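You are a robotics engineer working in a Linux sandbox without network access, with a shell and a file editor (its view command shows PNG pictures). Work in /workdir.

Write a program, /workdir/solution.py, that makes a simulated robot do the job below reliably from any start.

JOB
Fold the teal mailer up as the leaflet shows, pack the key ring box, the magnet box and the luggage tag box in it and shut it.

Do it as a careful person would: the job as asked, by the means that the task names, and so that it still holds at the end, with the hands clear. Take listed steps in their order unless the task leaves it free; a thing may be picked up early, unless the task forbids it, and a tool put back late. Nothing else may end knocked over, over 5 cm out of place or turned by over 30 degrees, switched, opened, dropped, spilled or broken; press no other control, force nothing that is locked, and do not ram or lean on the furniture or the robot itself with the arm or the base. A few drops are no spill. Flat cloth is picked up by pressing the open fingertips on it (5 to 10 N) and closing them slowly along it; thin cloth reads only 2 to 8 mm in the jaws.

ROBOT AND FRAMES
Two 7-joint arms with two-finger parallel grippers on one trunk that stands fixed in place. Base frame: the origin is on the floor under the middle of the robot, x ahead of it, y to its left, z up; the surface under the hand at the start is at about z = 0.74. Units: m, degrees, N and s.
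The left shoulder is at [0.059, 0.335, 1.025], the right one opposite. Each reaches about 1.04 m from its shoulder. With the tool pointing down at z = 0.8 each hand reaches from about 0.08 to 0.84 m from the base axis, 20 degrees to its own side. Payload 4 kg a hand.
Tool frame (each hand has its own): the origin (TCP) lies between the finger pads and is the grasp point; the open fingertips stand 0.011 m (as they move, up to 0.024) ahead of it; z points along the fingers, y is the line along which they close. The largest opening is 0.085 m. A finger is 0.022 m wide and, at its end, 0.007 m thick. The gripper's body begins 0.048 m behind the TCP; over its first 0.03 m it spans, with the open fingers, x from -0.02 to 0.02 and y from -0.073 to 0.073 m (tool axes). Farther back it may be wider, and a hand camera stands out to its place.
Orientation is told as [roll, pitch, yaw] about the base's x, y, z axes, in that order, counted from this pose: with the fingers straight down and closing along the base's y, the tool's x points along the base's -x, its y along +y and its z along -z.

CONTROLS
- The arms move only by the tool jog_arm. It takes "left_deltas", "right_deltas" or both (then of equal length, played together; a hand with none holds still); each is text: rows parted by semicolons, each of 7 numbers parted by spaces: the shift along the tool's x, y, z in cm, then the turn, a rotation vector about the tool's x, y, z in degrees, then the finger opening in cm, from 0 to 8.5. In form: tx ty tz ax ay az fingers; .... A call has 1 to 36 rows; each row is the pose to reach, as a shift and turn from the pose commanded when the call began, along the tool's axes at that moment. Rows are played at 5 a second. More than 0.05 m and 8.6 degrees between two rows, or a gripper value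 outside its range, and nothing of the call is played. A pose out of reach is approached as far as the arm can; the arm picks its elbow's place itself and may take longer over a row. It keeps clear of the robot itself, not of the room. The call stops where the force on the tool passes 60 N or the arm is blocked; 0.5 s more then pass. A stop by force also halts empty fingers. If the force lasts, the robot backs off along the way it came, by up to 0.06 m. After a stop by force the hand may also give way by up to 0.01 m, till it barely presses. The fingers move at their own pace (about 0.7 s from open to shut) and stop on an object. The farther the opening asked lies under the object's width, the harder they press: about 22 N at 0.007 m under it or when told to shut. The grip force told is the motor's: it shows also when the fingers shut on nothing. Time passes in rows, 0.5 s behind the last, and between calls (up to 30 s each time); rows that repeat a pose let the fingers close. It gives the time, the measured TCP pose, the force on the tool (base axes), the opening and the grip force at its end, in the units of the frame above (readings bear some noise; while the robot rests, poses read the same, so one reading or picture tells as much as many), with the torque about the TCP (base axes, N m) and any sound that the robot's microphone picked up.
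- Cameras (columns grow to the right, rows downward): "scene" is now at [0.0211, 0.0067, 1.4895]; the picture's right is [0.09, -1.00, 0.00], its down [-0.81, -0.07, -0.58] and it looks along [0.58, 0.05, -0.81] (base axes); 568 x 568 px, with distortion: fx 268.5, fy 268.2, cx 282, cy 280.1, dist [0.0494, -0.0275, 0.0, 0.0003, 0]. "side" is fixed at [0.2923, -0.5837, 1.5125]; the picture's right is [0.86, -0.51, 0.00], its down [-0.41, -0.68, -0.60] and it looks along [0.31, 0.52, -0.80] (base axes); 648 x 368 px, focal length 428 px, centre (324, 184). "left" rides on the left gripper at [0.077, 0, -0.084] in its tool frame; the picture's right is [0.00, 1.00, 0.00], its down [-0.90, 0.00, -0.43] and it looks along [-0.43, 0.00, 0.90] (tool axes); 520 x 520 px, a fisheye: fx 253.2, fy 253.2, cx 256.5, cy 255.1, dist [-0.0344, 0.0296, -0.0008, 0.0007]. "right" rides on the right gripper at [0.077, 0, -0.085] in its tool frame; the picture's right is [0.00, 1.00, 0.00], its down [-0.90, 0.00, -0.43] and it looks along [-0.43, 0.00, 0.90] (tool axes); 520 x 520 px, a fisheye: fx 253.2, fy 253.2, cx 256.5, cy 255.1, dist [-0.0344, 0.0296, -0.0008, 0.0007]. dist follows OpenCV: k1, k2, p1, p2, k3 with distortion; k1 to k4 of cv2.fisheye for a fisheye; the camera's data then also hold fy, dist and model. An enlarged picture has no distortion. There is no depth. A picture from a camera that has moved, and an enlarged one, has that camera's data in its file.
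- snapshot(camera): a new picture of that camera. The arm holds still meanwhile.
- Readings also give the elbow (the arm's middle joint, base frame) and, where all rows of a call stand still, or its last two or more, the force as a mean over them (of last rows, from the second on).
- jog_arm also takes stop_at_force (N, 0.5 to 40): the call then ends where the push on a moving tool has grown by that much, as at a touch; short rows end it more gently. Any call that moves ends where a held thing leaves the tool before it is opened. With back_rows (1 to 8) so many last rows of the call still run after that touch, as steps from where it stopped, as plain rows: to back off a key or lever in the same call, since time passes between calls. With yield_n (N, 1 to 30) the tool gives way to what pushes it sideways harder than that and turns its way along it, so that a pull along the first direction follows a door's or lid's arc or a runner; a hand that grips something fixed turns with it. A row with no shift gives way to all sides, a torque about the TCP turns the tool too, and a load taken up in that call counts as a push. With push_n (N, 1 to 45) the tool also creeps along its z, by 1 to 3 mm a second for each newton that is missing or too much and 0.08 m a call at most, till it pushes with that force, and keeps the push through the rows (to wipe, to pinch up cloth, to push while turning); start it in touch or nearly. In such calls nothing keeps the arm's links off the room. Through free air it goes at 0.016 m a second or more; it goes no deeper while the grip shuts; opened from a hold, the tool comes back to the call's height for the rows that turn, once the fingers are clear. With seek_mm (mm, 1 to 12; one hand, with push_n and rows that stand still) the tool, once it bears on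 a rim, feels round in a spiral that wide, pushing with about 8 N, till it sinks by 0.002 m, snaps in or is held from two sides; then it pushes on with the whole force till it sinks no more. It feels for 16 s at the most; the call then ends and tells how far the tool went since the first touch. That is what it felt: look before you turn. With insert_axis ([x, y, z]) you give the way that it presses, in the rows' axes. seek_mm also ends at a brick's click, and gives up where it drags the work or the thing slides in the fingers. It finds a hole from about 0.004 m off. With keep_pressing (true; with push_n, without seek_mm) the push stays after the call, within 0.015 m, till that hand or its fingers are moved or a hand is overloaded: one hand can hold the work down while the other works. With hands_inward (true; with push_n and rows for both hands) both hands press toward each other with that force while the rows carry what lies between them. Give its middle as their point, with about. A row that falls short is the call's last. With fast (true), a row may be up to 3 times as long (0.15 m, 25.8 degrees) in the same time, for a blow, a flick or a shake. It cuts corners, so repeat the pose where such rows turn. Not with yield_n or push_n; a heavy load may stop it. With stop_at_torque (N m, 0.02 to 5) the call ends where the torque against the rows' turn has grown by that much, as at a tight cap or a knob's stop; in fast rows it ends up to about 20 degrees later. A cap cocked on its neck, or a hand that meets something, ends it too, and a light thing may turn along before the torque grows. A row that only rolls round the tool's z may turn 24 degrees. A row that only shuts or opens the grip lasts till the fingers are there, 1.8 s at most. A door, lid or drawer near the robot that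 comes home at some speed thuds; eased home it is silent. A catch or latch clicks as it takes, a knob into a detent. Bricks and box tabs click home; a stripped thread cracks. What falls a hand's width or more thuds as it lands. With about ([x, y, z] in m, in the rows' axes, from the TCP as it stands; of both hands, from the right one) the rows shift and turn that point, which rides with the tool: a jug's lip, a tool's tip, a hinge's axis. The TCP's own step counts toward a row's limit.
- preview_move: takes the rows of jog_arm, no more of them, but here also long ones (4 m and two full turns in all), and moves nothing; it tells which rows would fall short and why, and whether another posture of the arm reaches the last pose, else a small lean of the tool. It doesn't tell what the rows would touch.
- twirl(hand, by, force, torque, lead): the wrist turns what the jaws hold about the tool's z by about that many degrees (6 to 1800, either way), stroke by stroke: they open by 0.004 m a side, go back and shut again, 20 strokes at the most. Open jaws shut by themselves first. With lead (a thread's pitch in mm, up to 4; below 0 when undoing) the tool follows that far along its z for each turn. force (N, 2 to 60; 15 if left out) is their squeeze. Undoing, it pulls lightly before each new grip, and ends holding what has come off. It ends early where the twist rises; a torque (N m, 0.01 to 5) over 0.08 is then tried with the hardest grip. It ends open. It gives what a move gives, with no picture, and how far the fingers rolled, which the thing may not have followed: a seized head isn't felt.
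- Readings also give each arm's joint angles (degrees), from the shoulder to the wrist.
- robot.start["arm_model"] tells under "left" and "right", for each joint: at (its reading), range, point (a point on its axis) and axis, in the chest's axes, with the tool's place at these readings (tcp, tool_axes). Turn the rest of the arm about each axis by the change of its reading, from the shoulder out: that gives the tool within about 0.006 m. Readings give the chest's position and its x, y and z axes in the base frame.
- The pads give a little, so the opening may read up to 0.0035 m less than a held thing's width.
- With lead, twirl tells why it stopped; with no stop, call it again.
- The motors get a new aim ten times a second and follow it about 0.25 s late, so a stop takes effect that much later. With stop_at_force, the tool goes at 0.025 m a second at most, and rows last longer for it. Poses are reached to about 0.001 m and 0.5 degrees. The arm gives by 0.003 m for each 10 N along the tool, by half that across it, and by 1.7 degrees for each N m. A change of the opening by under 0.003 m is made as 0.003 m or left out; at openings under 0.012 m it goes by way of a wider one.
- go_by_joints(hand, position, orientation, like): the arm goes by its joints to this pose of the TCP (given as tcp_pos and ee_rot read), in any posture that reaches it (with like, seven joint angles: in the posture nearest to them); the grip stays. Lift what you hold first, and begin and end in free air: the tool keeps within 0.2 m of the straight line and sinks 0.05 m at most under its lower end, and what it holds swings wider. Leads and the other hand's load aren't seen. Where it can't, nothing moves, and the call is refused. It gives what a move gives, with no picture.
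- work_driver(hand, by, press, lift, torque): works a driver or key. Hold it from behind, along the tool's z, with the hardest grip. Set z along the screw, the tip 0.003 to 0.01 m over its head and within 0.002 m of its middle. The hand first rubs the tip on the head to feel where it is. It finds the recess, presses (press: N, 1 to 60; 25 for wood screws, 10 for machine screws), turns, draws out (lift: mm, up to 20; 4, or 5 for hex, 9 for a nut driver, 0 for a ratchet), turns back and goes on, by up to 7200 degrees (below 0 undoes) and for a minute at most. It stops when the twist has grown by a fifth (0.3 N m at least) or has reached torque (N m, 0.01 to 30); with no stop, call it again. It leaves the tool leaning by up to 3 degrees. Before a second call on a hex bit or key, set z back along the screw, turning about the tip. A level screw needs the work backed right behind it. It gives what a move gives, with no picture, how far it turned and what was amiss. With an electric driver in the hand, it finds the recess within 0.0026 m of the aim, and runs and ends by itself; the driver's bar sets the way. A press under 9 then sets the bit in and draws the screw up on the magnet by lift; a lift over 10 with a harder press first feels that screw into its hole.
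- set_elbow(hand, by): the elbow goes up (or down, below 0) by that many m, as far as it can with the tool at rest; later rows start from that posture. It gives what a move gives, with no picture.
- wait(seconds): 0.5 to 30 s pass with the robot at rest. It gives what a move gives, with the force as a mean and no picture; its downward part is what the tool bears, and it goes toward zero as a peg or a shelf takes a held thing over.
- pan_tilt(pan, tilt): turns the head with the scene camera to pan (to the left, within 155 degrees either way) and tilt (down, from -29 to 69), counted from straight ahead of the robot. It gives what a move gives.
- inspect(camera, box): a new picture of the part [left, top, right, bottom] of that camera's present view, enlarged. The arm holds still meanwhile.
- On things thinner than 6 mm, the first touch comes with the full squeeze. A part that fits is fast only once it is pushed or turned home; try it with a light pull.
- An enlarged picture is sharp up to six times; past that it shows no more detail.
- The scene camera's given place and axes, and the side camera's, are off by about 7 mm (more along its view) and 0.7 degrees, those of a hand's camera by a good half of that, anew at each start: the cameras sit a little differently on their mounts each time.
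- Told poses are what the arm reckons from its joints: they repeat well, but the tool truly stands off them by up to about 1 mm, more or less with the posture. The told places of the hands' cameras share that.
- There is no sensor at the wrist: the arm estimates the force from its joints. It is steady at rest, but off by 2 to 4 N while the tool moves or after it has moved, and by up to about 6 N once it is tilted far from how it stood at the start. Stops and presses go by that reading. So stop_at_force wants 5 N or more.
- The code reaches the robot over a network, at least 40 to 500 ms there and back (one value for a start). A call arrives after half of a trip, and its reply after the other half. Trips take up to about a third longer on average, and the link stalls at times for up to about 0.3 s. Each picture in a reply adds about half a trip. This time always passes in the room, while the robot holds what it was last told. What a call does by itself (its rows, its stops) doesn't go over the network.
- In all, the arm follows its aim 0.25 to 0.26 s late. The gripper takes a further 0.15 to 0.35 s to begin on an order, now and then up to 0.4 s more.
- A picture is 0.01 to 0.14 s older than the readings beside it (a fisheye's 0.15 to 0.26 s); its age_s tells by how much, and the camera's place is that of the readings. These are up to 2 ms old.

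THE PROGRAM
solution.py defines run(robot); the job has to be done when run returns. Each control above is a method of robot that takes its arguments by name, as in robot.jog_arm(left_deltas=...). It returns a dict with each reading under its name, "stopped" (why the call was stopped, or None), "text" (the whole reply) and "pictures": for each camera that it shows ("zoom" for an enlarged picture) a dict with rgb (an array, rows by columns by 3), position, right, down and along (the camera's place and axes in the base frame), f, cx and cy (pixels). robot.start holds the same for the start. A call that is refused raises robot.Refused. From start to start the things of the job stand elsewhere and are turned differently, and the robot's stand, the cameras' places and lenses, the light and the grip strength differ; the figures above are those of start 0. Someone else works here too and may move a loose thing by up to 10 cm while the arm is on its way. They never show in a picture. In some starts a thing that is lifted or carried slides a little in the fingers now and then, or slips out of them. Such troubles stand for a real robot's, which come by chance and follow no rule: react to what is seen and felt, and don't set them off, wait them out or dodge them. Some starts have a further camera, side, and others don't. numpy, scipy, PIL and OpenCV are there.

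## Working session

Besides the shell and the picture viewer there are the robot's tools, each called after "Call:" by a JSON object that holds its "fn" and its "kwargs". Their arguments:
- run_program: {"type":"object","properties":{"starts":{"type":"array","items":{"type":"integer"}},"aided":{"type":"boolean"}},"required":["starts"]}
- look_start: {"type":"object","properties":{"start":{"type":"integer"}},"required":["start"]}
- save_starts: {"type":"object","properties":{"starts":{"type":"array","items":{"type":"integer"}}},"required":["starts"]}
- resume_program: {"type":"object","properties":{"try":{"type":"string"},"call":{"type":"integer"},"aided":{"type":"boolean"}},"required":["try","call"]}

Start 0 reads:
t: 0.0
left_tcp_pos: [0.481, 0.2526, 1.0333]
left_ee_rot: [0.0, 0.0, 0.0]
left_wrist_force: [0.0, 0.0, 0.0]
left_ft_torque: [0.0, 0.0, 0.0]
left_opening: 0.0853
left_finger_force: 0.1
left_joint angles: [-9.4, 19.6, -27.5, 87.4, 9.2, 75.2, 160.9]
left_elbow: [0.1961, 0.3589, 1.4221]
right_tcp_pos: [0.5274, -0.1306, 1.0296]
right_ee_rot: [0.0, -0.1, 0.0]
right_wrist_force: [0.0, 0.0, 0.0]
right_ft_torque: [0.0, 0.0, 0.0]
right_opening: 0.0853
right_finger_force: 0.0
right_joint angles: [2.7, 32.7, -36.8, 71.3, 19.1, 81.9, 142.4]
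right_elbow: [0.284, -0.3261, 1.381]
chest position: [0.0, 0.0001, 1.0249]
chest axes: [[1.0, 0.0, 0.0], [0.0, 1.0, 0.0], [0.0, 0.0, 1.0]]
head pan, tilt: [4.9, 54.5]
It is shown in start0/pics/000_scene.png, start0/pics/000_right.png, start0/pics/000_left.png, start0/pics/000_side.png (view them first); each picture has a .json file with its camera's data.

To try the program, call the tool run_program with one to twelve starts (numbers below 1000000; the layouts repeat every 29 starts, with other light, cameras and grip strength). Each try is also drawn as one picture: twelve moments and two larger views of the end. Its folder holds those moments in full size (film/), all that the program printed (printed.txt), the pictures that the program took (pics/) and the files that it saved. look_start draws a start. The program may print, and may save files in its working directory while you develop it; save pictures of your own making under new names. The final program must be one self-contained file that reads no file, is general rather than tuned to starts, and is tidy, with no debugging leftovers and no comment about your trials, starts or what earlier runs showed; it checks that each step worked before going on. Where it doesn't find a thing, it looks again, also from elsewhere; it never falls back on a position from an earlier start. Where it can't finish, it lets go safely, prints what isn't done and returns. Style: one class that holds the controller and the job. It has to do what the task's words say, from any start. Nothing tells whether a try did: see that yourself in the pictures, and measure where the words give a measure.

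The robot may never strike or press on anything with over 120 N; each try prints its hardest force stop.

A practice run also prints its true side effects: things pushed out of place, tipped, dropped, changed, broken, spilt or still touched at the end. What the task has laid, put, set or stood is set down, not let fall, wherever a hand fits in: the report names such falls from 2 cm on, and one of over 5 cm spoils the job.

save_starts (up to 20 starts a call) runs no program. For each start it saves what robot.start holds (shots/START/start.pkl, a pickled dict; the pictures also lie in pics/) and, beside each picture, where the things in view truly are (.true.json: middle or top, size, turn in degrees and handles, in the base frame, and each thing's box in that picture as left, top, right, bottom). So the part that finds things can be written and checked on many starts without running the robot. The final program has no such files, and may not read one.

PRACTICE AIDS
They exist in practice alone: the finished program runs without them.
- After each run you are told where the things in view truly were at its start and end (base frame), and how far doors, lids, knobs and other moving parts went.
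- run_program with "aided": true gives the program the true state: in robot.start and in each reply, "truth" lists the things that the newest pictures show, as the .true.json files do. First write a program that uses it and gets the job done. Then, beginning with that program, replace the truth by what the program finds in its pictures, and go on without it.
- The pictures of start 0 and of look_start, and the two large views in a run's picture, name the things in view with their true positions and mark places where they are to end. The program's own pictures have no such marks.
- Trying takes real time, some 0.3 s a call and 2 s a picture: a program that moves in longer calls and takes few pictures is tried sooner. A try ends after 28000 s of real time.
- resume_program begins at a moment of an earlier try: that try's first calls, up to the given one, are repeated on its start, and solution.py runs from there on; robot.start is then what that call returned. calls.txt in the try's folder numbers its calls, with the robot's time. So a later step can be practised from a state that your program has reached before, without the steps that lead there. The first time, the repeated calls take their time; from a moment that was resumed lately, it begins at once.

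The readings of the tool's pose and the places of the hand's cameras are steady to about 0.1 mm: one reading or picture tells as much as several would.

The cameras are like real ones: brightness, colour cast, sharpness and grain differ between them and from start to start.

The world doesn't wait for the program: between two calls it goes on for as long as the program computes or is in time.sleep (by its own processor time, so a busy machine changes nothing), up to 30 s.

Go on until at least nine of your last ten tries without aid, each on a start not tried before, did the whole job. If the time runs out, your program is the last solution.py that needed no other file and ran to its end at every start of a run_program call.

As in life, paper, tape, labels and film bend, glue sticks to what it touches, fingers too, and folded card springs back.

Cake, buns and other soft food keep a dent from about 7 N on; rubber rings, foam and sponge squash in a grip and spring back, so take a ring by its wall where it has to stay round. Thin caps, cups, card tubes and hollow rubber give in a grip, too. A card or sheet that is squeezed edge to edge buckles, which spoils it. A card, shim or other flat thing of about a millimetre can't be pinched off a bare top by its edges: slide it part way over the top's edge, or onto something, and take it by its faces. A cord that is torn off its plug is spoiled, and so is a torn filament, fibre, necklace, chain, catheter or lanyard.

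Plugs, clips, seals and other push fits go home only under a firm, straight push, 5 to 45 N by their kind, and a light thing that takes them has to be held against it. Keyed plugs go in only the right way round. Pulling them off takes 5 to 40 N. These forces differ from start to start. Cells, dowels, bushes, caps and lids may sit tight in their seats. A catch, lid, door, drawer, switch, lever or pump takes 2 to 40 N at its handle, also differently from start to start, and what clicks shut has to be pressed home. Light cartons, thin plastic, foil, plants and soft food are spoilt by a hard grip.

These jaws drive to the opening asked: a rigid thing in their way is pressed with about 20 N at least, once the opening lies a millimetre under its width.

```bash
cd /workdir; ls -laR . | head -60; cat start0/pics/*.json; nproc; free -g; python3 -V
```

```text
.:
total 16
drwxr-xr-x  4 agent agent 4096 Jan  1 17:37 .
drwxr-xr-x 22 root  root  4096 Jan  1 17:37 ..
drwxr-xr-x  2 agent agent 4096 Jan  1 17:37 pics
drwxr-xr-x  3 agent agent 4096 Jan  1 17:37 start0

./pics:
total 8
drwxr-xr-x 2 agent agent 4096 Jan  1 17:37 .
drwxr-xr-x 4 agent agent 4096 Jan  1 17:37 ..

./start0:
total 12
drwxr-xr-x 3 agent agent 4096 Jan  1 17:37 .
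drwxr-xr-x 4 agent agent 4096 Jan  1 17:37 ..
drwxr-xr-x 2 agent agent 4096 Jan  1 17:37 pics

./start0/pics:
total 1428
drwxr-xr-x 2 agent agent   4096 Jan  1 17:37 .
drwxr-xr-x 3 agent agent   4096 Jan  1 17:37 ..
-rw-r--r-- 1 agent agent    272 Jan  1  1970 000_left.json
-rw-r--r-- 1 agent agent 361190 Jan  1  1970 000_left.png
-rw-r--r-- 1 agent agent    264 Jan  1  1970 000_right.json
-rw-r--r-- 1 agent agent 323900 Jan  1  1970 000_right.png
-rw-r--r-- 1 agent agent    271 Jan  1  1970 000_scene.json
-rw-r--r-- 1 agent agent 412643 Jan  1  1970 000_scene.png
-rw-r--r-- 1 agent agent    199 Jan  1  1970 000_side.json
-rw-r--r-- 1 agent agent 330865 Jan  1  1970 000_side.png
{"position": [0.4034, 0.2527, 1.1177], "right": [0.0005, 1.0, -0.0003], "down": [0.903, -0.0004, 0.4296], "along": [0.4296, -0.0004, -0.903], "f": 253.2, "cx": 256.5, "cy": 255.1, "fy": 253.2, "dist": [-0.0344, 0.0296, -0.0008, 0.0007], "model": "fisheye", "age_s": 0.252}{"position": [0.4517, -0.1303, 1.1137], "right": [-0.0, 1.0, 0.0001], "down": [0.9023, 0.0, 0.4312], "along": [0.4312, 0.0, -0.9023], "f": 253.2, "cx": 256.5, "cy": 255.1, "fy": 253.2, "dist": [-0.0344, 0.0296, -0.0008, 0.0007], "model": "fisheye", "age_s": 0.242}{"position": [0.0211, 0.0067, 1.4895], "right": [0.0863, -0.9963, 0.0], "down": [-0.811, -0.0702, -0.5809], "along": [0.5787, 0.0501, -0.814], "f": 268.5, "cx": 282.0, "cy": 280.1, "fy": 268.2, "dist": [0.0494, -0.0275, 0.0, 0.0003, 0], "model": "radial", "age_s": 0.033}{"position": [0.2923, -0.5837, 1.5125], "right": [0.8594, -0.5113, 0.0], "down": [-0.4075, -0.6849, -0.6041], "along": [0.3089, 0.5192, -0.7969], "f": 427.6, "cx": 324.0, "cy": 184.0, "age_s": 0.095}2
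               total        used        free      shared  buff/cache   available
Mem:               3           0           3           0           0           3
Swap:              0           0           0
Python 3.13.15
```

View /workdir/start0/pics/000_scene.png

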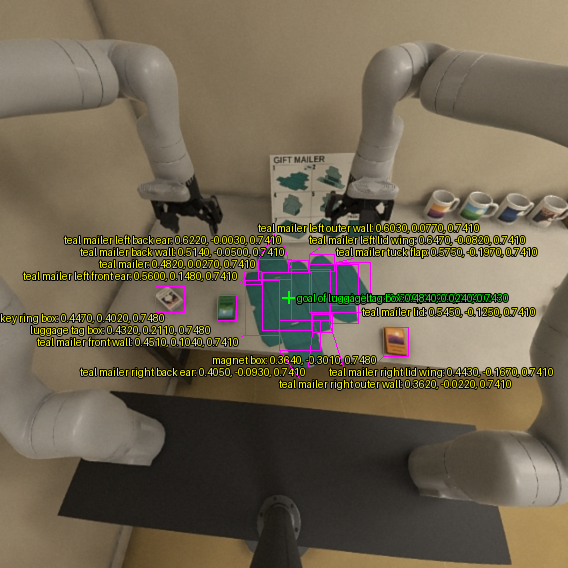

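View /workdir/start0/pics/000_right.png

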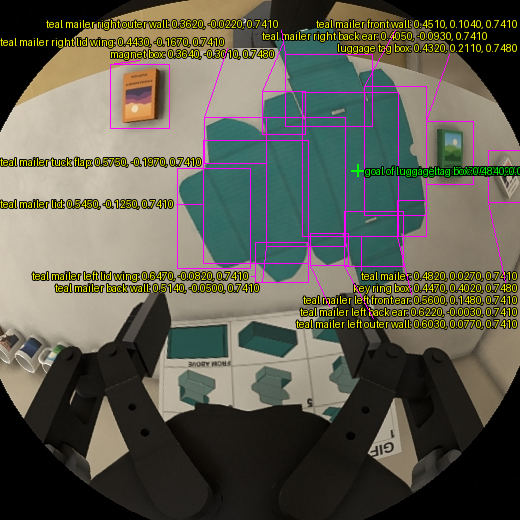

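View /workdir/start0/pics/000_left.png

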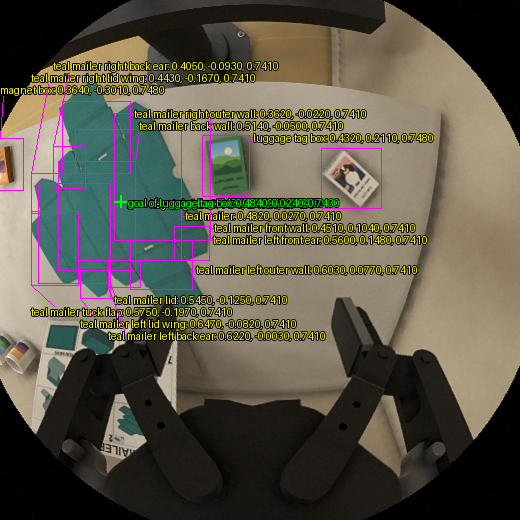

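View /workdir/start0/pics/000_side.png

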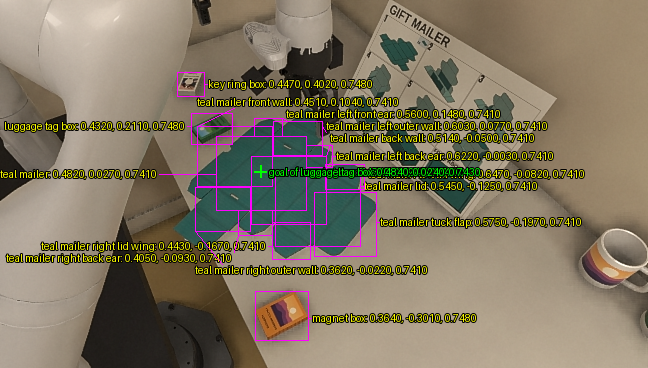

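Call:
{"fn": "save_starts", "kwargs": {"starts": [0,1,2,3,4,5,6,7,8,9,10,11,12,13,14,15,16,17,18,19]}}

```text
shots/0: start.pkl, pics/000_scene.true.json, pics/000_right.true.json, pics/000_left.true.json, pics/000_side.true.json
shots/1: start.pkl, pics/000_scene.true.json, pics/000_right.true.json, pics/000_left.true.json, pics/000_side.true.json
shots/2: start.pkl, pics/000_scene.true.json, pics/000_right.true.json, pics/000_left.true.json, pics/000_side.true.json
shots/3: start.pkl, pics/000_scene.true.json, pics/000_right.true.json, pics/000_left.true.json, pics/000_side.true.json
shots/4: start.pkl, pics/000_scene.true.json, pics/000_right.true.json, pics/000_left.true.json, pics/000_side.true.json
shots/5: start.pkl, pics/000_scene.true.json, pics/000_right.true.json, pics/000_left.true.json, pics/000_side.true.json
shots/6: start.pkl, pics/000_scene.true.json, pics/000_right.true.json, pics/000_left.true.json, pics/000_side.true.json
shots/7: start.pkl, pics/000_scene.true.json, pics/000_right.true.json, pics/000_left.true.json, pics/000_side.true.json
shots/8: start.pkl, pics/000_scene.true.json, pics/000_right.true.json, pics/000_left.true.json, pics/000_side.true.json
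shots/9: start.pkl, pics/000_scene.true.json, pics/000_right.true.json, pics/000_left.true.json, pics/000_side.true.json
shots/10: start.pkl, pics/000_scene.true.json, pics/000_right.true.json, pics/000_left.true.json, pics/000_side.true.json
shots/11: start.pkl, pics/000_scene.true.json, pics/000_right.true.json, pics/000_left.true.json, pics/000_side.true.json
shots/12: start.pkl, pics/000_scene.true.json, pics/000_right.true.json, pics/000_left.true.json, pics/000_side.true.json
shots/13: start.pkl, pics/000_scene.true.json, pics/000_right.true.json, pics/000_left.true.json, pics/000_side.true.json
shots/14: start.pkl, pics/000_scene.true.json, pics/000_right.true.json, pics/000_left.true.json, pics/000_side.true.json
shots/15: start.pkl, pics/000_scene.true.json, pics/000_right.true.json, pics/000_left.true.json, pics/000_side.true.json
shots/16: start.pkl, pics/000_scene.true.json, pics/000_right.true.json, pics/000_left.true.json, pics/000_side.true.json
shots/17: start.pkl, pics/000_scene.true.json, pics/000_right.true.json, pics/000_left.true.json, pics/000_side.true.json
shots/18: start.pkl, pics/000_scene.true.json, pics/000_right.true.json, pics/000_left.true.json, pics/000_side.true.json
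shots/19: start.pkl, pics/000_scene.true.json, pics/000_right.true.json, pics/000_left.true.json, pics/000_side.true.json
```

```bash
cd /workdir; ls shots shots/0 shots/0/pics; cat shots/0/pics/*scene.true.json; python3 -c "
import pickle
d=pickle.load(open('shots/0/start.pkl','rb'))
for k,v in d.items():
    if k!='pictures': print(k,':',v)
"; pip list 2>/dev/null
```

```text
shots:
0
1
10
11
12
13
14
15
16
17
18
19
2
3
4
5
6
7
8
9

shots/0:
pics
start.pkl

shots/0/pics:
000_left.json
000_left.png
000_left.true.json
000_right.json
000_right.png
000_right.true.json
000_scene.json
000_scene.png
000_scene.true.json
000_side.json
000_side.png
000_side.true.json
{"time_s": 0.0, "things": [{"name": "teal mailer", "centre": [0.482, 0.027, 0.741], "size": [0.196, 0.103, 0.003], "yaw": -158.0, "tilt": 0, "foot_top_z": [0.74, 0.743], "box": [262, 272, 311, 330]}, {"name": "key ring box", "centre": [0.447, 0.402, 0.748], "size": [0.05, 0.08, 0.016], "yaw": 144.0, "tilt": 0, "foot_top_z": [0.74, 0.756], "box": [155, 286, 184, 312]}, {"name": "teal mailer inside", "top": [0.484, 0.024, 0.743], "size": [0.152, 0.076], "yaw": -158.0}, {"name": "magnet box", "centre": [0.364, -0.301, 0.748], "size": [0.055, 0.08, 0.016], "yaw": -93.0, "tilt": 0, "foot_top_z": [0.74, 0.756], "box": [383, 327, 408, 356]}, {"name": "luggage tag box", "centre": [0.432, 0.211, 0.748], "size": [0.052, 0.084, 0.016], "yaw": 97.0, "tilt": 0, "foot_top_z": [0.74, 0.756], "box": [217, 295, 236, 320]}, {"name": "teal mailer lid", "centre": [0.545, -0.125, 0.741], "moves": "turns", "axis": [-0.92, -0.38, 0.0], "pivot": [0.526, -0.078, 0.741], "now": -0.0, "shut_open": [90.0, 0.0], "box": [309, 264, 358, 312]}, {"name": "teal mailer tuck flap", "centre": [0.575, -0.197, 0.741], "handles": [[0.583, -0.215, 0.741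]], "moves": "turns", "axis": [-0.92, -0.38, 0.0], "pivot": [0.564, -0.171, 0.741], "now": -0.0, "shut_open": [90.0, 0.0], "box": [336, 262, 370, 303]}, {"name": "teal mailer back wall", "centre": [0.514, -0.05, 0.741], "moves": "turns", "axis": [-0.92, -0.38, 0.0], "pivot": [0.502, -0.02, 0.741], "now": -0.0, "shut_open": [90.0, 0.0], "box": [291, 269, 330, 320]}, {"name": "teal mailer right lid wing", "centre": [0.443, -0.167, 0.741], "handles": [[0.426, -0.184, 0.741]], "moves": "turns", "axis": [-0.38, 0.92, 0.0], "pivot": [0.464, -0.156, 0.741], "now": 0.0, "shut_open": [90.0, 0.0], "box": [329, 305, 358, 323]}, {"name": "teal mailer right back ear", "centre": [0.405, -0.093, 0.741], "handles": [[0.388, -0.096, 0.741]], "moves": "turns", "axis": [-0.38, 0.92, 0.0], "pivot": [0.427, -0.086, 0.741], "now": 0.0, "shut_open": [90.0, 0.0], "box": [312, 314, 332, 332]}, {"name": "teal mailer left lid wing", "centre": [0.647, -0.082, 0.741], "handles": [[0.672, -0.083, 0.741]], "moves": "turns", "axis": [0.38, -0.92, 0.0], "pivot": [0.625, -0.09, 0.741], "now": 0.0, "shut_open": [90.0, 0.0], "box": [309, 254, 334, 271]}, {"name": "teal mailer left front ear", "centre": [0.56, 0.148, 0.741], "handles": [[0.577, 0.151, 0.741]], "moves": "turns", "axis": [0.38, -0.92, 0.0], "pivot": [0.538, 0.141, 0.741], "now": -0.0, "shut_open": [90.0, 0.0], "box": [244, 271, 261, 284]}, {"name": "teal mailer left back ear", "centre": [0.622, -0.003, 0.741], "handles": [[0.636, 0.007, 0.741]], "moves": "turns", "axis": [0.38, -0.92, 0.0], "pivot": [0.602, -0.014, 0.741], "now": 0.0, "shut_open": [90.0, 0.0], "box": [288, 260, 308, 272]}, {"name": "teal mailer front wall", "centre": [0.451, 0.104, 0.741], "moves": "turns", "axis": [0.92, 0.38, 0.0], "pivot": [0.463, 0.075, 0.741], "now": 0.0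, "shut_open": [90.0, 0.0], "box": [245, 280, 279, 335]}, {"name": "teal mailer right outer wall", "centre": [0.362, -0.022, 0.741], "moves": "turns", "axis": [-0.38, 0.92, 0.0], "pivot": [0.392, -0.01, 0.741], "now": -0.0, "shut_open": [90.0, 0.0], "box": [279, 320, 320, 350]}, {"name": "teal mailer left outer wall", "centre": [0.603, 0.077, 0.741], "moves": "turns", "axis": [0.38, -0.92, 0.0], "pivot": [0.573, 0.065, 0.741], "now": -0.0, "shut_open": [90.0, 0.0], "box": [258, 259, 291, 279]}]}stopped : None
text : t: 0.0
left_tcp_pos: [0.481, 0.2526, 1.0333]
left_ee_rot: [0.0, 0.0, 0.0]
left_wrist_force: [0.0, 0.0, 0.0]
left_ft_torque: [0.0, 0.0, 0.0]
left_opening: 0.0853
left_finger_force: 0.1
left_joint angles: [-9.4, 19.6, -27.5, 87.4, 9.2, 75.2, 160.9]
left_elbow: [0.1961, 0.3589, 1.4221]
right_tcp_pos: [0.5274, -0.1306, 1.0296]
right_ee_rot: [0.0, -0.1, 0.0]
right_wrist_force: [0.0, 0.0, 0.0]
right_ft_torque: [0.0, 0.0, 0.0]
right_opening: 0.0853
right_finger_force: 0.0
right_joint angles: [2.7, 32.7, -36.8, 71.3, 19.1, 81.9, 142.4]
right_elbow: [0.284, -0.3261, 1.381]
chest position: [0.0, 0.0001, 1.0249]
chest axes: [[1.0, 0.0, 0.0], [0.0, 1.0, 0.0], [0.0, 0.0, 1.0]]
head pan, tilt: [4.9, 54.5]
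t : 0.0
left_tcp_pos : [0.481, 0.2526, 1.0333]
left_ee_rot : [0.0, 0.0, 0.0]
left_wrist_force : [0.0, 0.0, 0.0]
left_ft_torque : [0.0, 0.0, 0.0]
left_opening : 0.0853
left_finger_force : 0.1
left_joint angles : [-9.4, 19.6, -27.5, 87.4, 9.2, 75.2, 160.9]
left_elbow : [0.1961, 0.3589, 1.4221]
right_tcp_pos : [0.5274, -0.1306, 1.0296]
right_ee_rot : [0.0, -0.1, 0.0]
right_wrist_force : [0.0, 0.0, 0.0]
right_ft_torque : [0.0, 0.0, 0.0]
right_opening : 0.0853
right_finger_force : 0.0
right_joint angles : [2.7, 32.7, -36.8, 71.3, 19.1, 81.9, 142.4]
right_elbow : [0.284, -0.3261, 1.381]
chest position : [0.0, 0.0001, 1.0249]
chest axes : [[1.0, 0.0, 0.0], [0.0, 1.0, 0.0], [0.0, 0.0, 1.0]]
head pan, tilt : [4.9, 54.5]
arm_model : {'left': {'at': [-9.4, 19.63, -27.54, 87.43, 9.25, 75.2, 160.88], 'range': [[-175.0, 175.0], [-126.0, 126.0], [-175.0, 175.0], [2.0, 145.0], [-175.0, 175.0], [-117.0, 117.0], [-175.0, 175.0]], 'point': [[0.06, 0.33, -0.1284], [0.0591, 0.3353, 0.0], [0.1278, 0.3531, 0.1982], [0.1957, 0.3586, 0.3973], [0.3843, 0.2865, 0.3451], [0.481, 0.2528, 0.318], [0.4809, 0.2526, 0.1506]], 'axis': [[0.0, 0.0, -1.0], [-0.1633, 0.9866, 0.0], [0.3314, 0.0548, 0.9419], [0.2849, 0.9459, -0.1553], [0.9134, -0.317, -0.2553], [0.3279, 0.9447, 0.0001], [0.0001, 0.0, -1.0]], 'slides': [False, False, False, False, False, False, False], 'tcp': [0.481, 0.2526, 0.0085], 'tool_axes': [[-1.0, 0.0004, -0.0001], [0.0004, 1.0, 0.0], [0.0001, 0.0, -1.0]]}, 'right': {'at': [2.71, 32.7, -36.76, 71.27, 19.1, 81.89, 142.36], 'range': [[-175.0, 175.0], [-126.0, 126.0], [-175.0, 175.0], [2.0, 145.0], [-175.0, 175.0], [-117.0, 117.0], [-175.0, 175.0]], 'point': [[0.06, -0.33, -0.1284], [0.0603, -0.3354, 0.0], [0.1741, -0.3364, 0.177], [0.2842, -0.326, 0.3561], [0.4442, -0.1951, 0.3291], [0.5271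, -0.1309, 0.3143], [0.5273, -0.1307, 0.1468]], 'axis': [[0.0, 0.0, 1.0], [-0.0474, 0.9989, 0.0], [-0.5397, -0.0256, -0.8415], [-0.541, 0.7764, 0.3234], [-0.7842, -0.6046, 0.1397], [-0.6107, 0.7919, -0.0007], [-0.0014, -0.0003, 1.0]], 'slides': [False, False, False, False, False, False, False], 'tcp': [0.5275, -0.1306, 0.0048], 'tool_axes': [[-1.0, 0.0, -0.0014], [0.0, 1.0, 0.0003], [0.0014, 0.0003, -1.0]]}}
```

```bash
cd /workdir; python3 -c "
from PIL import Image
W=Image.new('RGB',(5*400,4*400))
for i in range(20):
    im=Image.open(f'shots/{i}/pics/000_scene.png').crop((84,100,484,500))
    W.paste(im,((i%5)*400,(i//5)*400))
W.save('m.png')
"
python3 - <<'E'
import json
for i in range(20):
    d=json.load(open(f'/workdir/shots/{i}/pics/000_scene.true.json'))
    print(i,[(t['name'],t.get('centre',t.get('top')),t['size'],t['yaw']) for t in d['things'] if 'size' in t])
E
```

```text
0 [('teal mailer', [0.482, 0.027, 0.741], [0.196, 0.103, 0.003], -158.0), ('key ring box', [0.447, 0.402, 0.748], [0.05, 0.08, 0.016], 144.0), ('teal mailer inside', [0.484, 0.024, 0.743], [0.152, 0.076], -158.0), ('magnet box', [0.364, -0.301, 0.748], [0.055, 0.08, 0.016], -93.0), ('luggage tag box', [0.432, 0.211, 0.748], [0.052, 0.084, 0.016], 97.0)]
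1 [('teal mailer', [0.402, 0.045, 0.741], [0.196, 0.103, 0.003], -101.0), ('key ring box', [0.577, 0.301, 0.748], [0.05, 0.08, 0.016], 62.0), ('teal mailer inside', [0.406, 0.044, 0.743], [0.152, 0.076], -101.0), ('magnet box', [0.615, -0.296, 0.748], [0.055, 0.08, 0.016], 54.0), ('luggage tag box', [0.392, 0.361, 0.748], [0.052, 0.084, 0.016], 160.0)]
2 [('teal mailer', [0.644, -0.041, 0.741], [0.196, 0.103, 0.003], 87.0), ('key ring box', [0.423, 0.403, 0.748], [0.05, 0.08, 0.016], 22.0), ('teal mailer inside', [0.64, -0.041, 0.743], [0.152, 0.076], 87.0), ('magnet box', [0.487, -0.322, 0.748], [0.055, 0.08, 0.016], -30.0), ('luggage tag box', [0.708, 0.412, 0.748], [0.052, 0.084, 0.016], -140.0)]
3 [('teal mailer', [0.438, -0.028, 0.741], [0.196, 0.103, 0.003], -101.0), ('key ring box', [0.567, 0.245, 0.748], [0.05, 0.08, 0.016], 93.0), ('teal mailer inside', [0.442, -0.029, 0.743], [0.152, 0.076], -101.0), ('magnet box', [0.666, -0.282, 0.748], [0.055, 0.08, 0.016], -166.0), ('luggage tag box', [0.644, 0.149, 0.748], [0.052, 0.084, 0.016], 118.0)]
4 [('teal mailer', [0.449, -0.073, 0.741], [0.196, 0.103, 0.003], -96.0), ('key ring box', [0.404, 0.285, 0.748], [0.05, 0.08, 0.016], 177.0), ('teal mailer inside', [0.453, -0.073, 0.743], [0.152, 0.076], -96.0), ('magnet box', [0.52, -0.327, 0.748], [0.055, 0.08, 0.016], 158.0), ('luggage tag box', [0.622, 0.2, 0.748], [0.052, 0.084, 0.016], -163.0)]
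5 [('teal mailer', [0.399, -0.108, 0.741], [0.196, 0.103, 0.003], -57.0), ('key ring box', [0.595, 0.284, 0.748], [0.05, 0.08, 0.016], -68.0), ('teal mailer inside', [0.402, -0.106, 0.743], [0.152, 0.076], -57.0), ('magnet box', [0.616, -0.29, 0.748], [0.055, 0.08, 0.016], -74.0), ('luggage tag box', [0.553, 0.162, 0.748], [0.052, 0.084, 0.016], -107.0)]
6 [('teal mailer', [0.429, 0.141, 0.741], [0.196, 0.103, 0.003], -45.0), ('key ring box', [0.484, 0.471, 0.748], [0.05, 0.08, 0.016], -88.0), ('teal mailer inside', [0.432, 0.144, 0.743], [0.152, 0.076], -45.0), ('magnet box', [0.372, -0.151, 0.748], [0.055, 0.08, 0.016], 33.0), ('luggage tag box', [0.286, 0.432, 0.748], [0.052, 0.084, 0.016], 11.0)]
7 [('teal mailer', [0.525, 0.054, 0.741], [0.196, 0.103, 0.003], 119.0), ('key ring box', [0.353, 0.455, 0.748], [0.05, 0.08, 0.016], 94.0), ('teal mailer inside', [0.521, 0.052, 0.743], [0.152, 0.076], 119.0), ('magnet box', [0.386, -0.23, 0.748], [0.055, 0.08, 0.016], -1.0), ('luggage tag box', [0.445, 0.332, 0.748], [0.052, 0.084, 0.016], -98.0)]
8 [('teal mailer', [0.459, 0.048, 0.741], [0.196, 0.103, 0.003], -89.0), ('key ring box', [0.623, 0.255, 0.748], [0.05, 0.08, 0.016], -148.0), ('teal mailer inside', [0.463, 0.048, 0.743], [0.152, 0.076], -89.0), ('magnet box', [0.521, -0.246, 0.748], [0.055, 0.08, 0.016], -138.0), ('luggage tag box', [0.626, 0.408, 0.748], [0.052, 0.084, 0.016], 128.0)]
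9 [('teal mailer', [0.54, 0.046, 0.741], [0.196, 0.103, 0.003], 1.0), ('key ring box', [0.409, 0.373, 0.748], [0.05, 0.08, 0.016], -13.0), ('teal mailer inside', [0.54, 0.05, 0.743], [0.152, 0.076], 1.0), ('magnet box', [0.349, -0.164, 0.748], [0.055, 0.08, 0.016], -35.0), ('luggage tag box', [0.546, 0.456, 0.748], [0.052, 0.084, 0.016], -87.0)]
10 [('teal mailer', [0.297, -0.045, 0.741], [0.196, 0.103, 0.003], -99.0), ('key ring box', [0.565, 0.152, 0.748], [0.05, 0.08, 0.016], -99.0), ('teal mailer inside', [0.301, -0.046, 0.743], [0.152, 0.076], -99.0), ('magnet box', [0.537, -0.365, 0.748], [0.055, 0.08, 0.016], -167.0), ('luggage tag box', [0.436, 0.388, 0.748], [0.052, 0.084, 0.016], 78.0)]
11 [('teal mailer', [0.461, 0.021, 0.741], [0.196, 0.103, 0.003], -139.0), ('key ring box', [0.431, 0.217, 0.748], [0.05, 0.08, 0.016], 100.0), ('teal mailer inside', [0.463, 0.018, 0.743], [0.152, 0.076], -139.0), ('magnet box', [0.317, -0.347, 0.748], [0.055, 0.08, 0.016], -154.0), ('luggage tag box', [0.281, 0.147, 0.748], [0.052, 0.084, 0.016], -136.0)]
12 [('teal mailer', [0.323, 0.006, 0.741], [0.196, 0.103, 0.003], -105.0), ('key ring box', [0.27, 0.241, 0.748], [0.05, 0.08, 0.016], 58.0), ('teal mailer inside', [0.327, 0.005, 0.743], [0.152, 0.076], -105.0), ('magnet box', [0.506, -0.343, 0.748], [0.055, 0.08, 0.016], 104.0), ('luggage tag box', [0.419, 0.384, 0.748], [0.052, 0.084, 0.016], -60.0)]
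13 [('teal mailer', [0.529, 0.008, 0.741], [0.196, 0.103, 0.003], 100.0), ('key ring box', [0.313, 0.26, 0.748], [0.05, 0.08, 0.016], -104.0), ('teal mailer inside', [0.525, 0.008, 0.743], [0.152, 0.076], 100.0), ('magnet box', [0.432, -0.22, 0.748], [0.055, 0.08, 0.016], 123.0), ('luggage tag box', [0.364, 0.453, 0.748], [0.052, 0.084, 0.016], -5.0)]
14 [('teal mailer', [0.436, 0.109, 0.741], [0.196, 0.103, 0.003], 165.0), ('key ring box', [0.413, 0.448, 0.748], [0.05, 0.08, 0.016], 12.0), ('teal mailer inside', [0.435, 0.105, 0.743], [0.152, 0.076], 165.0), ('magnet box', [0.288, -0.256, 0.748], [0.055, 0.08, 0.016], 82.0), ('luggage tag box', [0.535, 0.386, 0.748], [0.052, 0.084, 0.016], -14.0)]
15 [('teal mailer', [0.461, 0.105, 0.741], [0.196, 0.103, 0.003], -75.0), ('key ring box', [0.477, 0.499, 0.748], [0.05, 0.08, 0.016], 26.0), ('teal mailer inside', [0.464, 0.106, 0.743], [0.152, 0.076], -75.0), ('magnet box', [0.604, -0.157, 0.748], [0.055, 0.08, 0.016], 141.0), ('luggage tag box', [0.553, 0.352, 0.748], [0.052, 0.084, 0.016], 59.0)]
16 [('teal mailer', [0.427, -0.001, 0.742], [0.196, 0.103, 0.003], -110.0), ('key ring box', [0.327, 0.338, 0.748], [0.05, 0.08, 0.016], 32.0), ('teal mailer inside', [0.431, -0.002, 0.743], [0.152, 0.076], -110.0), ('magnet box', [0.366, -0.366, 0.748], [0.055, 0.08, 0.016], 10.0), ('luggage tag box', [0.63, 0.209, 0.748], [0.052, 0.084, 0.016], 90.0)]
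17 [('teal mailer', [0.592, -0.012, 0.741], [0.196, 0.103, 0.003], -152.0), ('key ring box', [0.48, 0.304, 0.748], [0.05, 0.08, 0.016], -13.0), ('teal mailer inside', [0.594, -0.015, 0.743], [0.152, 0.076], -152.0), ('magnet box', [0.47, -0.336, 0.748], [0.055, 0.08, 0.016], -5.0), ('luggage tag box', [0.678, 0.289, 0.748], [0.052, 0.084, 0.016], -40.0)]
18 [('teal mailer', [0.445, 0.181, 0.741], [0.196, 0.103, 0.003], -104.0), ('key ring box', [0.457, 0.474, 0.748], [0.05, 0.08, 0.016], 166.0), ('teal mailer inside', [0.449, 0.18, 0.743], [0.152, 0.076], -104.0), ('magnet box', [0.513, -0.183, 0.748], [0.055, 0.08, 0.016], 179.0), ('luggage tag box', [0.648, 0.447, 0.748], [0.052, 0.084, 0.016], -160.0)]
19 [('teal mailer', [0.545, 0.008, 0.741], [0.196, 0.103, 0.003], -27.0), ('key ring box', [0.495, 0.381, 0.748], [0.05, 0.08, 0.016], 173.0), ('teal mailer inside', [0.547, 0.012, 0.743], [0.152, 0.076], -27.0), ('magnet box', [0.369, -0.269, 0.748], [0.055, 0.08, 0.016], 130.0), ('luggage tag box', [0.628, 0.391, 0.748], [0.052, 0.084, 0.016], 45.0)]
```

View /workdir/m.png

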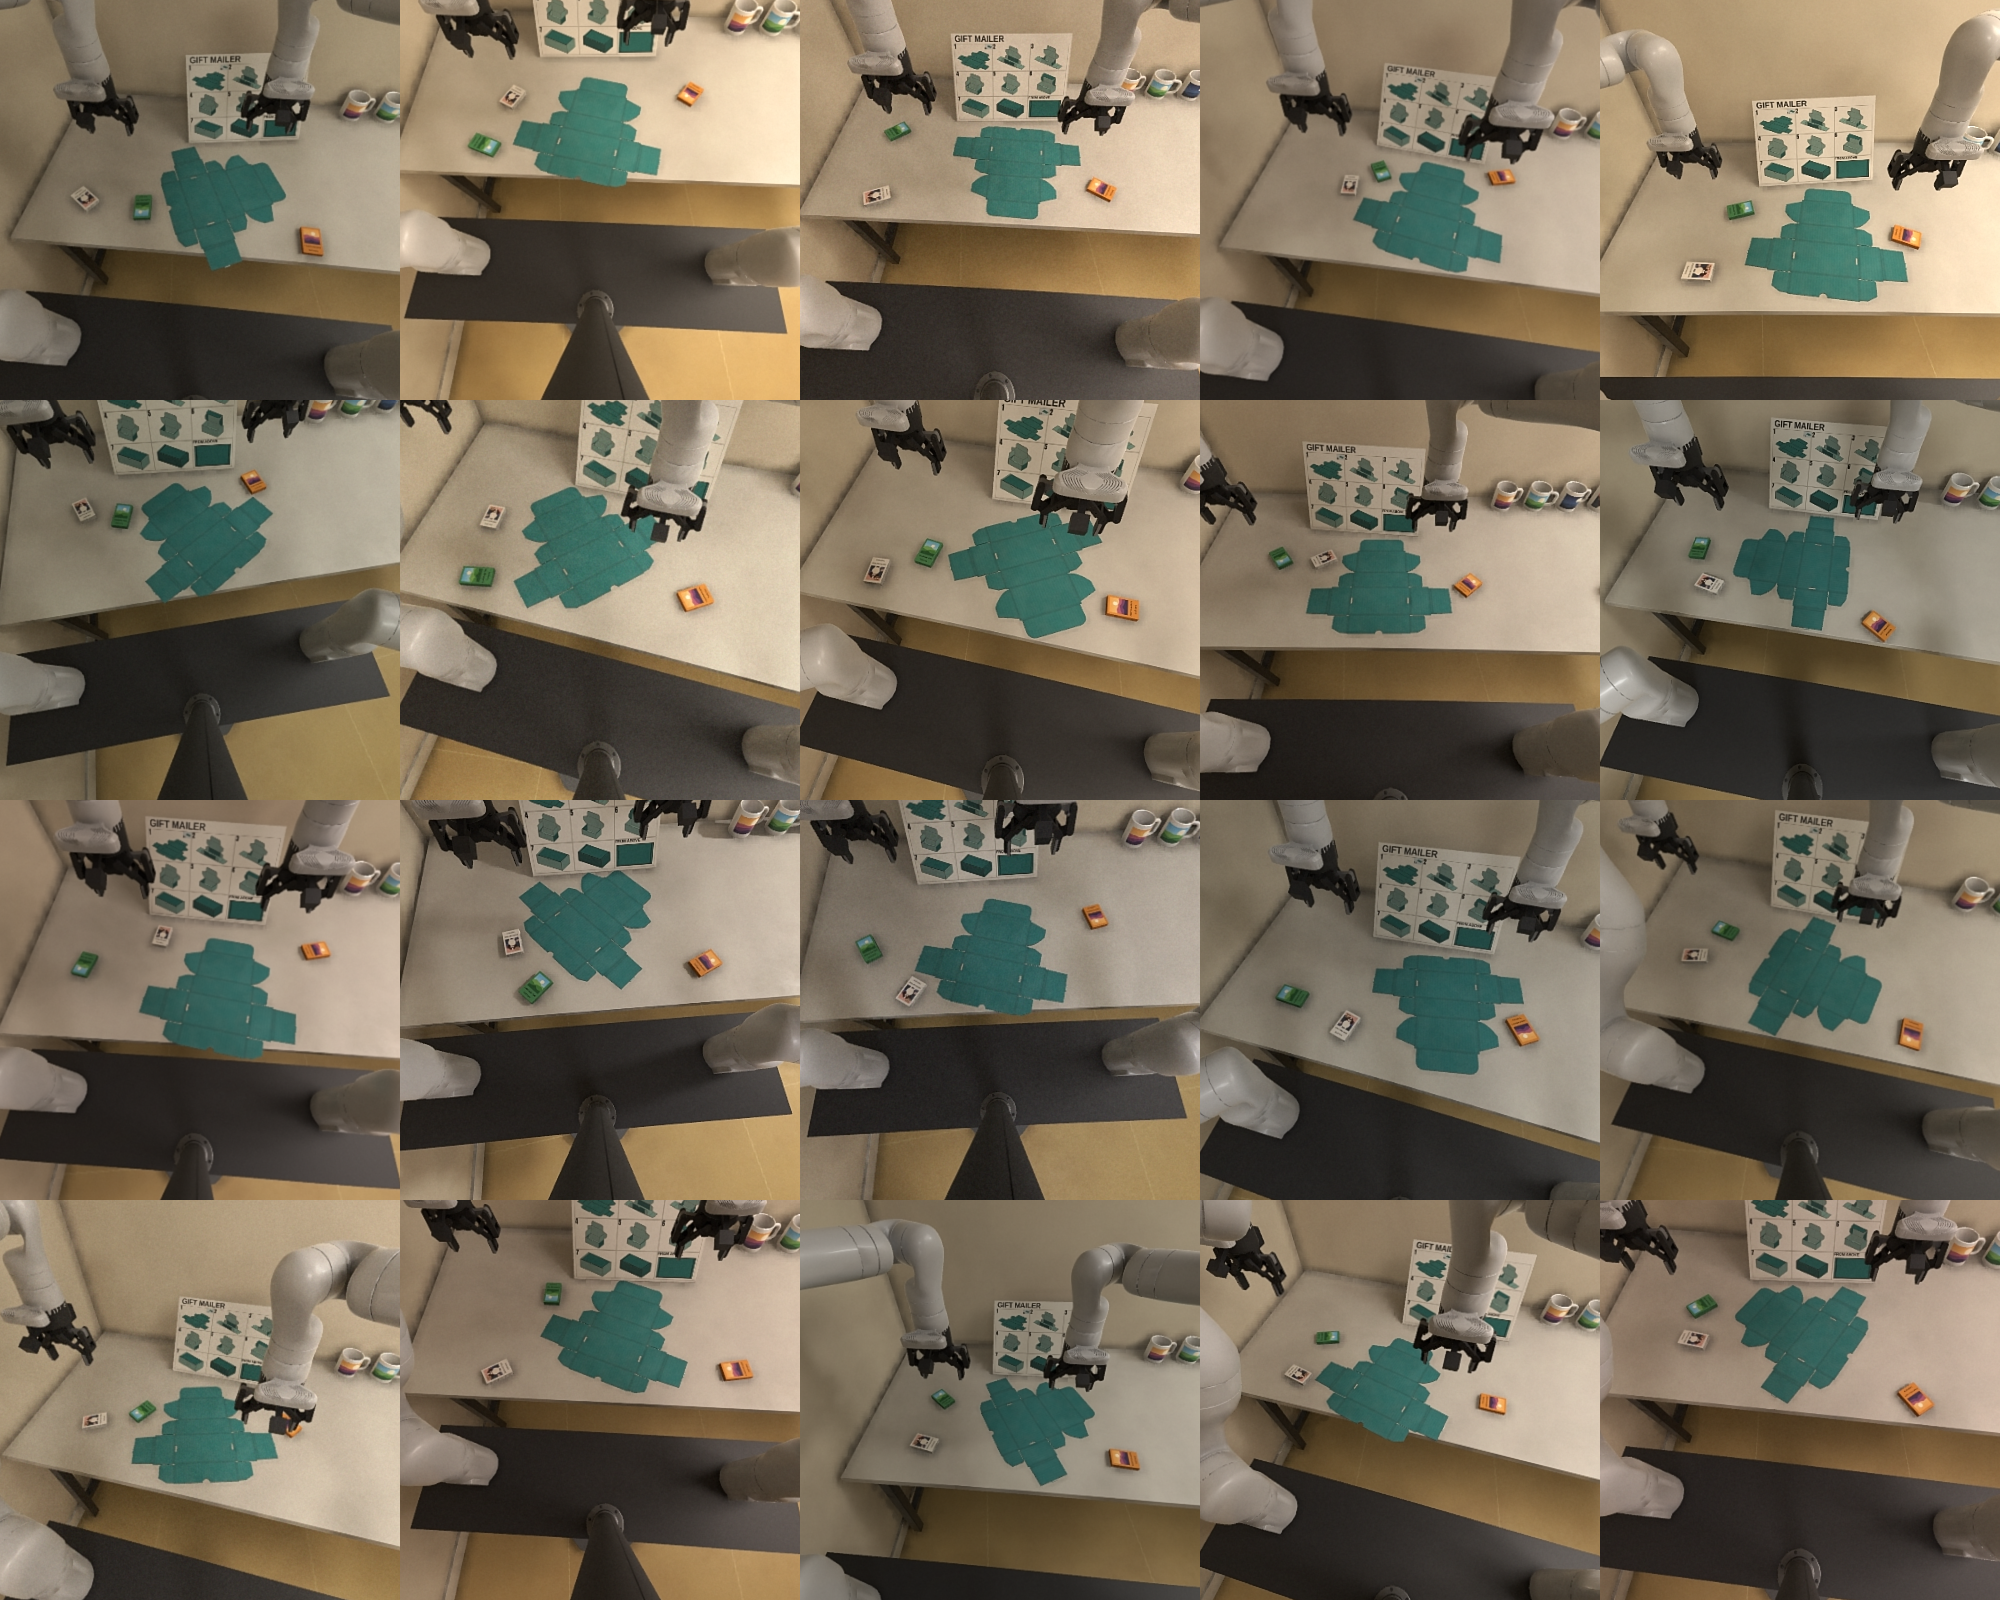

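```bash
cd /workdir; cat > solution.py <<'E'
import numpy as np
from PIL import Image
def run(robot):
    print([m for m in dir(robot) if not m.startswith('_')])
    r=robot.inspect(camera='scene', box=[230,125,365,260])
    print(r['text'])
    print({k:(v if k!='rgb' else v.shape) for k,v in r['pictures']['zoom'].items()})
    r=robot.inspect(camera='scene', box=[230,130,300,200])
    r=robot.inspect(camera='scene', box=[290,130,360,200])
    r=robot.inspect(camera='scene', box=[230,180,300,250])
    r=robot.inspect(camera='scene', box=[290,180,360,250])
    r=robot.inspect(camera='scene', box=[220,240,400,420])
    print(r.get('truth'))
E
```

```text
(no output)
```

Call:
{"fn": "run_program", "kwargs": {"starts": [4], "aided": true}}

```text
start 4: the program ran to its end; ended at 1 s after 6 calls; force stops 0; side effects: none; picture: runs/002_start4/film.png
truly, at the start (base frame, m): teal mailer middle [0.449, -0.073, 0.741], turned -96.0 degrees; key ring box middle [0.404, 0.285, 0.748], turned 177.0 degrees; teal mailer inside top [0.453, -0.073, 0.743], turned -96.0 degrees; magnet box middle [0.52, -0.327, 0.748], turned 158.0 degrees; luggage tag box middle [0.622, 0.2, 0.748], turned -163.0 degrees; teal mailer left inner wall middle [0.47, 0.125, 0.741], turned to -0.0 degrees (shut 90.0, open 0.0); teal mailer right inner wall middle [0.429, -0.271, 0.741], turned to -0.0 degrees (shut 90.0, open 0.0); teal mailer right wall top middle [0.432, -0.237, 0.741], turned to -0.0 degrees (shut 90.0, open 0.0); teal mailer right outer wall middle [0.436, -0.202, 0.741], turned to -0.0 degrees (shut 90.0, open 0.0); teal mailer right back ear middle [0.518, -0.198, 0.741], turned to 0.0 degrees (shut 90.0, open 0.0); teal mailer left wall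 top middle [0.466, 0.091, 0.741], turned to -0.0 degrees (shut 90.0, open 0.0); teal mailer right lid wing middle [0.601, -0.199, 0.741], turned to 0.0 degrees (shut 90.0, open 0.0); teal mailer right front ear middle [0.356, -0.181, 0.741], turned to -0.0 degrees (shut 90.0, open 0.0); teal mailer left back ear middle [0.543, 0.036, 0.741], turned to 0.0 degrees (shut 90.0, open 0.0); teal mailer left outer wall middle [0.463, 0.056, 0.741], turned to -0.0 degrees (shut 90.0, open 0.0); teal mailer back wall middle [0.532, -0.081, 0.741], turned to -0.0 degrees (shut 90.0, open 0.0)
truly, at the end (base frame, m): teal mailer middle [0.449, -0.073, 0.741], turned -96.0 degrees; key ring box middle [0.404, 0.285, 0.748], turned 177.0 degrees; teal mailer inside top [0.453, -0.073, 0.743], turned -96.0 degrees; magnet box middle [0.52, -0.327, 0.748], turned 158.0 degrees; luggage tag box middle [0.622, 0.2, 0.748], turned -163.0 degrees; teal mailer left inner wall middle [0.47, 0.125, 0.741], turned to -0.0 degrees (shut 90.0, open 0.0); teal mailer right inner wall middle [0.429, -0.271, 0.741], turned to -0.0 degrees (shut 90.0, open 0.0); teal mailer right wall top middle [0.432, -0.237, 0.741], turned to -0.0 degrees (shut 90.0, open 0.0); teal mailer right outer wall middle [0.436, -0.202, 0.741], turned to -0.0 degrees (shut 90.0, open 0.0); teal mailer right back ear middle [0.518, -0.198, 0.741], turned to 0.0 degrees (shut 90.0, open 0.0); teal mailer left wall top middle [0.466, 0.091, 0.741], turned to -0.0 degrees (shut 90.0, open 0.0); teal mailer right lid wing middle [0.601, -0.199, 0.741], turned to 0.0 degrees (shut 90.0, open 0.0); teal mailer right front ear middle [0.356, -0.181, 0.741], turned to -0.0 degrees (shut 90.0, open 0.0); teal mailer left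 back ear middle [0.543, 0.036, 0.741], turned to 0.0 degrees (shut 90.0, open 0.0); teal mailer left outer wall middle [0.463, 0.056, 0.741], turned to -0.0 degrees (shut 90.0, open 0.0); teal mailer back wall middle [0.532, -0.081, 0.741], turned to -0.0 degrees (shut 90.0, open 0.0)
truly, parts that move: teal mailer left inner wall turns from 90 (shut) to 0 (open) degrees: -0 at the start, -0 to -0 on the way, -0 at the end; teal mailer right inner wall turns from 90 (shut) to 0 (open) degrees: -0 at the start, -0 to -0 on the way, -0 at the end; teal mailer right wall top turns from 90 (shut) to 0 (open) degrees: -0 at the start, -0 to -0 on the way, -0 at the end; teal mailer right outer wall turns from 90 (shut) to 0 (open) degrees: -0 at the start, -0 to -0 on the way, -0 at the end; teal mailer right back ear turns from 90 (shut) to 0 (open) degrees: 0 at the start, 0 to 0 on the way, 0 at the end; teal mailer left wall top turns from 90 (shut) to 0 (open) degrees: -0 at the start, -0 to -0 on the way, -0 at the end; teal mailer right lid wing turns from 90 (shut) to 0 (open) degrees: 0 at the start, 0 to 0 on the way, 0 at the end; teal mailer right front ear turns from 90 (shut) to 0 (open) degrees: -0 at the start, -0 to -0 on the way, -0 at the end
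.0, 'tilt': 0, 'foot_top_z': [0.74, 0.756]}, {'name': 'luggage tag box', 'centre': [0.622, 0.2, 0.748], 'size': [0.052, 0.084, 0.016], 'yaw': -163.0, 'tilt': 0, 'foot_top_z': [0.74, 0.756]}, {'name': 'teal mailer left inner wall', 'centre': [0.47, 0.125, 0.741], 'handles': [[0.472, 0.148, 0.741]], 'moves': 'turns', 'axis': [0.99, -0.1, 0.0], 'pivot': [0.467, 0.094, 0.741], 'now': -0.0, 'shut_open': [90.0, 0.0]}, {'name': 'teal mailer right inner wall', 'centre': [0.429, -0.271, 0.741], 'handles': [[0.426, -0.294, 0.741]], 'moves': 'turns', 'axis': [-0.99, 0.1, 0.0], 'pivot': [0.432, -0.24, 0.741], 'now': -0.0, 'shut_open': [90.0, 0.0]}, {'name': 'teal mailer right wall top', 'centre': [0.432, -0.237, 0.741], 'moves': 'turns', 'axis': [-0.99, 0.1, 0.0], 'pivot': [0.433, -0.233, 0.741], 'now': -0.0, 'shut_open': [90.0, 0.0]}, {'name': 'teal mailer right outer wall', 'centre': [0.436, -0.202, 0.741], 'moves': 'turns', 'axis': [-0.99, 0.1, 0.0], 'pivot': [0.439, -0.171, 0.741], 'now': -0.0, 'shut_open': [90.0, 0.0]}, {'name': 'teal mailer right back ear', 'centre': [0.518, -0.198, 0.741], 'handles': [[0.513, -0.215, 0.741]], 'moves': 'turns', 'axis': [-0.99, 0.1, 0.0], 'pivot': [0.523, -0.176, 0.741], 'now': 0.0, 'shut_open': [90.0, 0.0]}, {'name': 'teal mailer left wall top', 'centre': [0.466, 0.091, 0.741], 'moves': 'turns', 'axis': [0.99, -0.1, 0.0], 'pivot': [0.466, 0.088, 0.741], 'now': -0.0, 'shut_open': [90.0, 0.0]}, {'name': 'teal mailer right lid wing', 'centre': [0.601, -0.199, 0.741], 'handles': [[0.609, -0.223, 0.741]], 'moves': 'turns', 'axis': [-0.99, 0.1, 0.0], 'pivot': [0.602, -0.176, 0.741], 'now': 0.0, 'shut_open': [90.0, 0.0]}, {'name': 'teal mailer right front ear', 'centre': [0.356, -0.181, 0.741], 'handles': [[0.358, -0.198, 0.741]], 'moves': 'turns', 'axis':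 [-0.99, 0.1, 0.0], 'pivot': [0.356, -0.159, 0.741], 'now': -0.0, 'shut_open': [90.0, 0.0]}, {'name': 'teal mailer left back ear', 'centre': [0.543, 0.036, 0.741], 'handles': [[0.541, 0.053, 0.741]], 'moves': 'turns', 'axis': [0.99, -0.1, 0.0], 'pivot': [0.542, 0.013, 0.741], 'now': 0.0, 'shut_open': [90.0, 0.0]}, {'name': 'teal mailer left outer wall', 'centre': [0.463, 0.056, 0.741], 'moves': 'turns', 'axis': [0.99, -0.1, 0.0], 'pivot': [0.459, 0.025, 0.741], 'now': -0.0, 'shut_open': [90.0, 0.0]}, {'name': 'teal mailer back wall', 'centre': [0.532, -0.081, 0.741], 'moves': 'turns', 'axis': [-0.1, -0.99, 0.0], 'pivot': [0.501, -0.078, 0.741], 'now': -0.0, 'shut_open': [90.0, 0.0]}]
```

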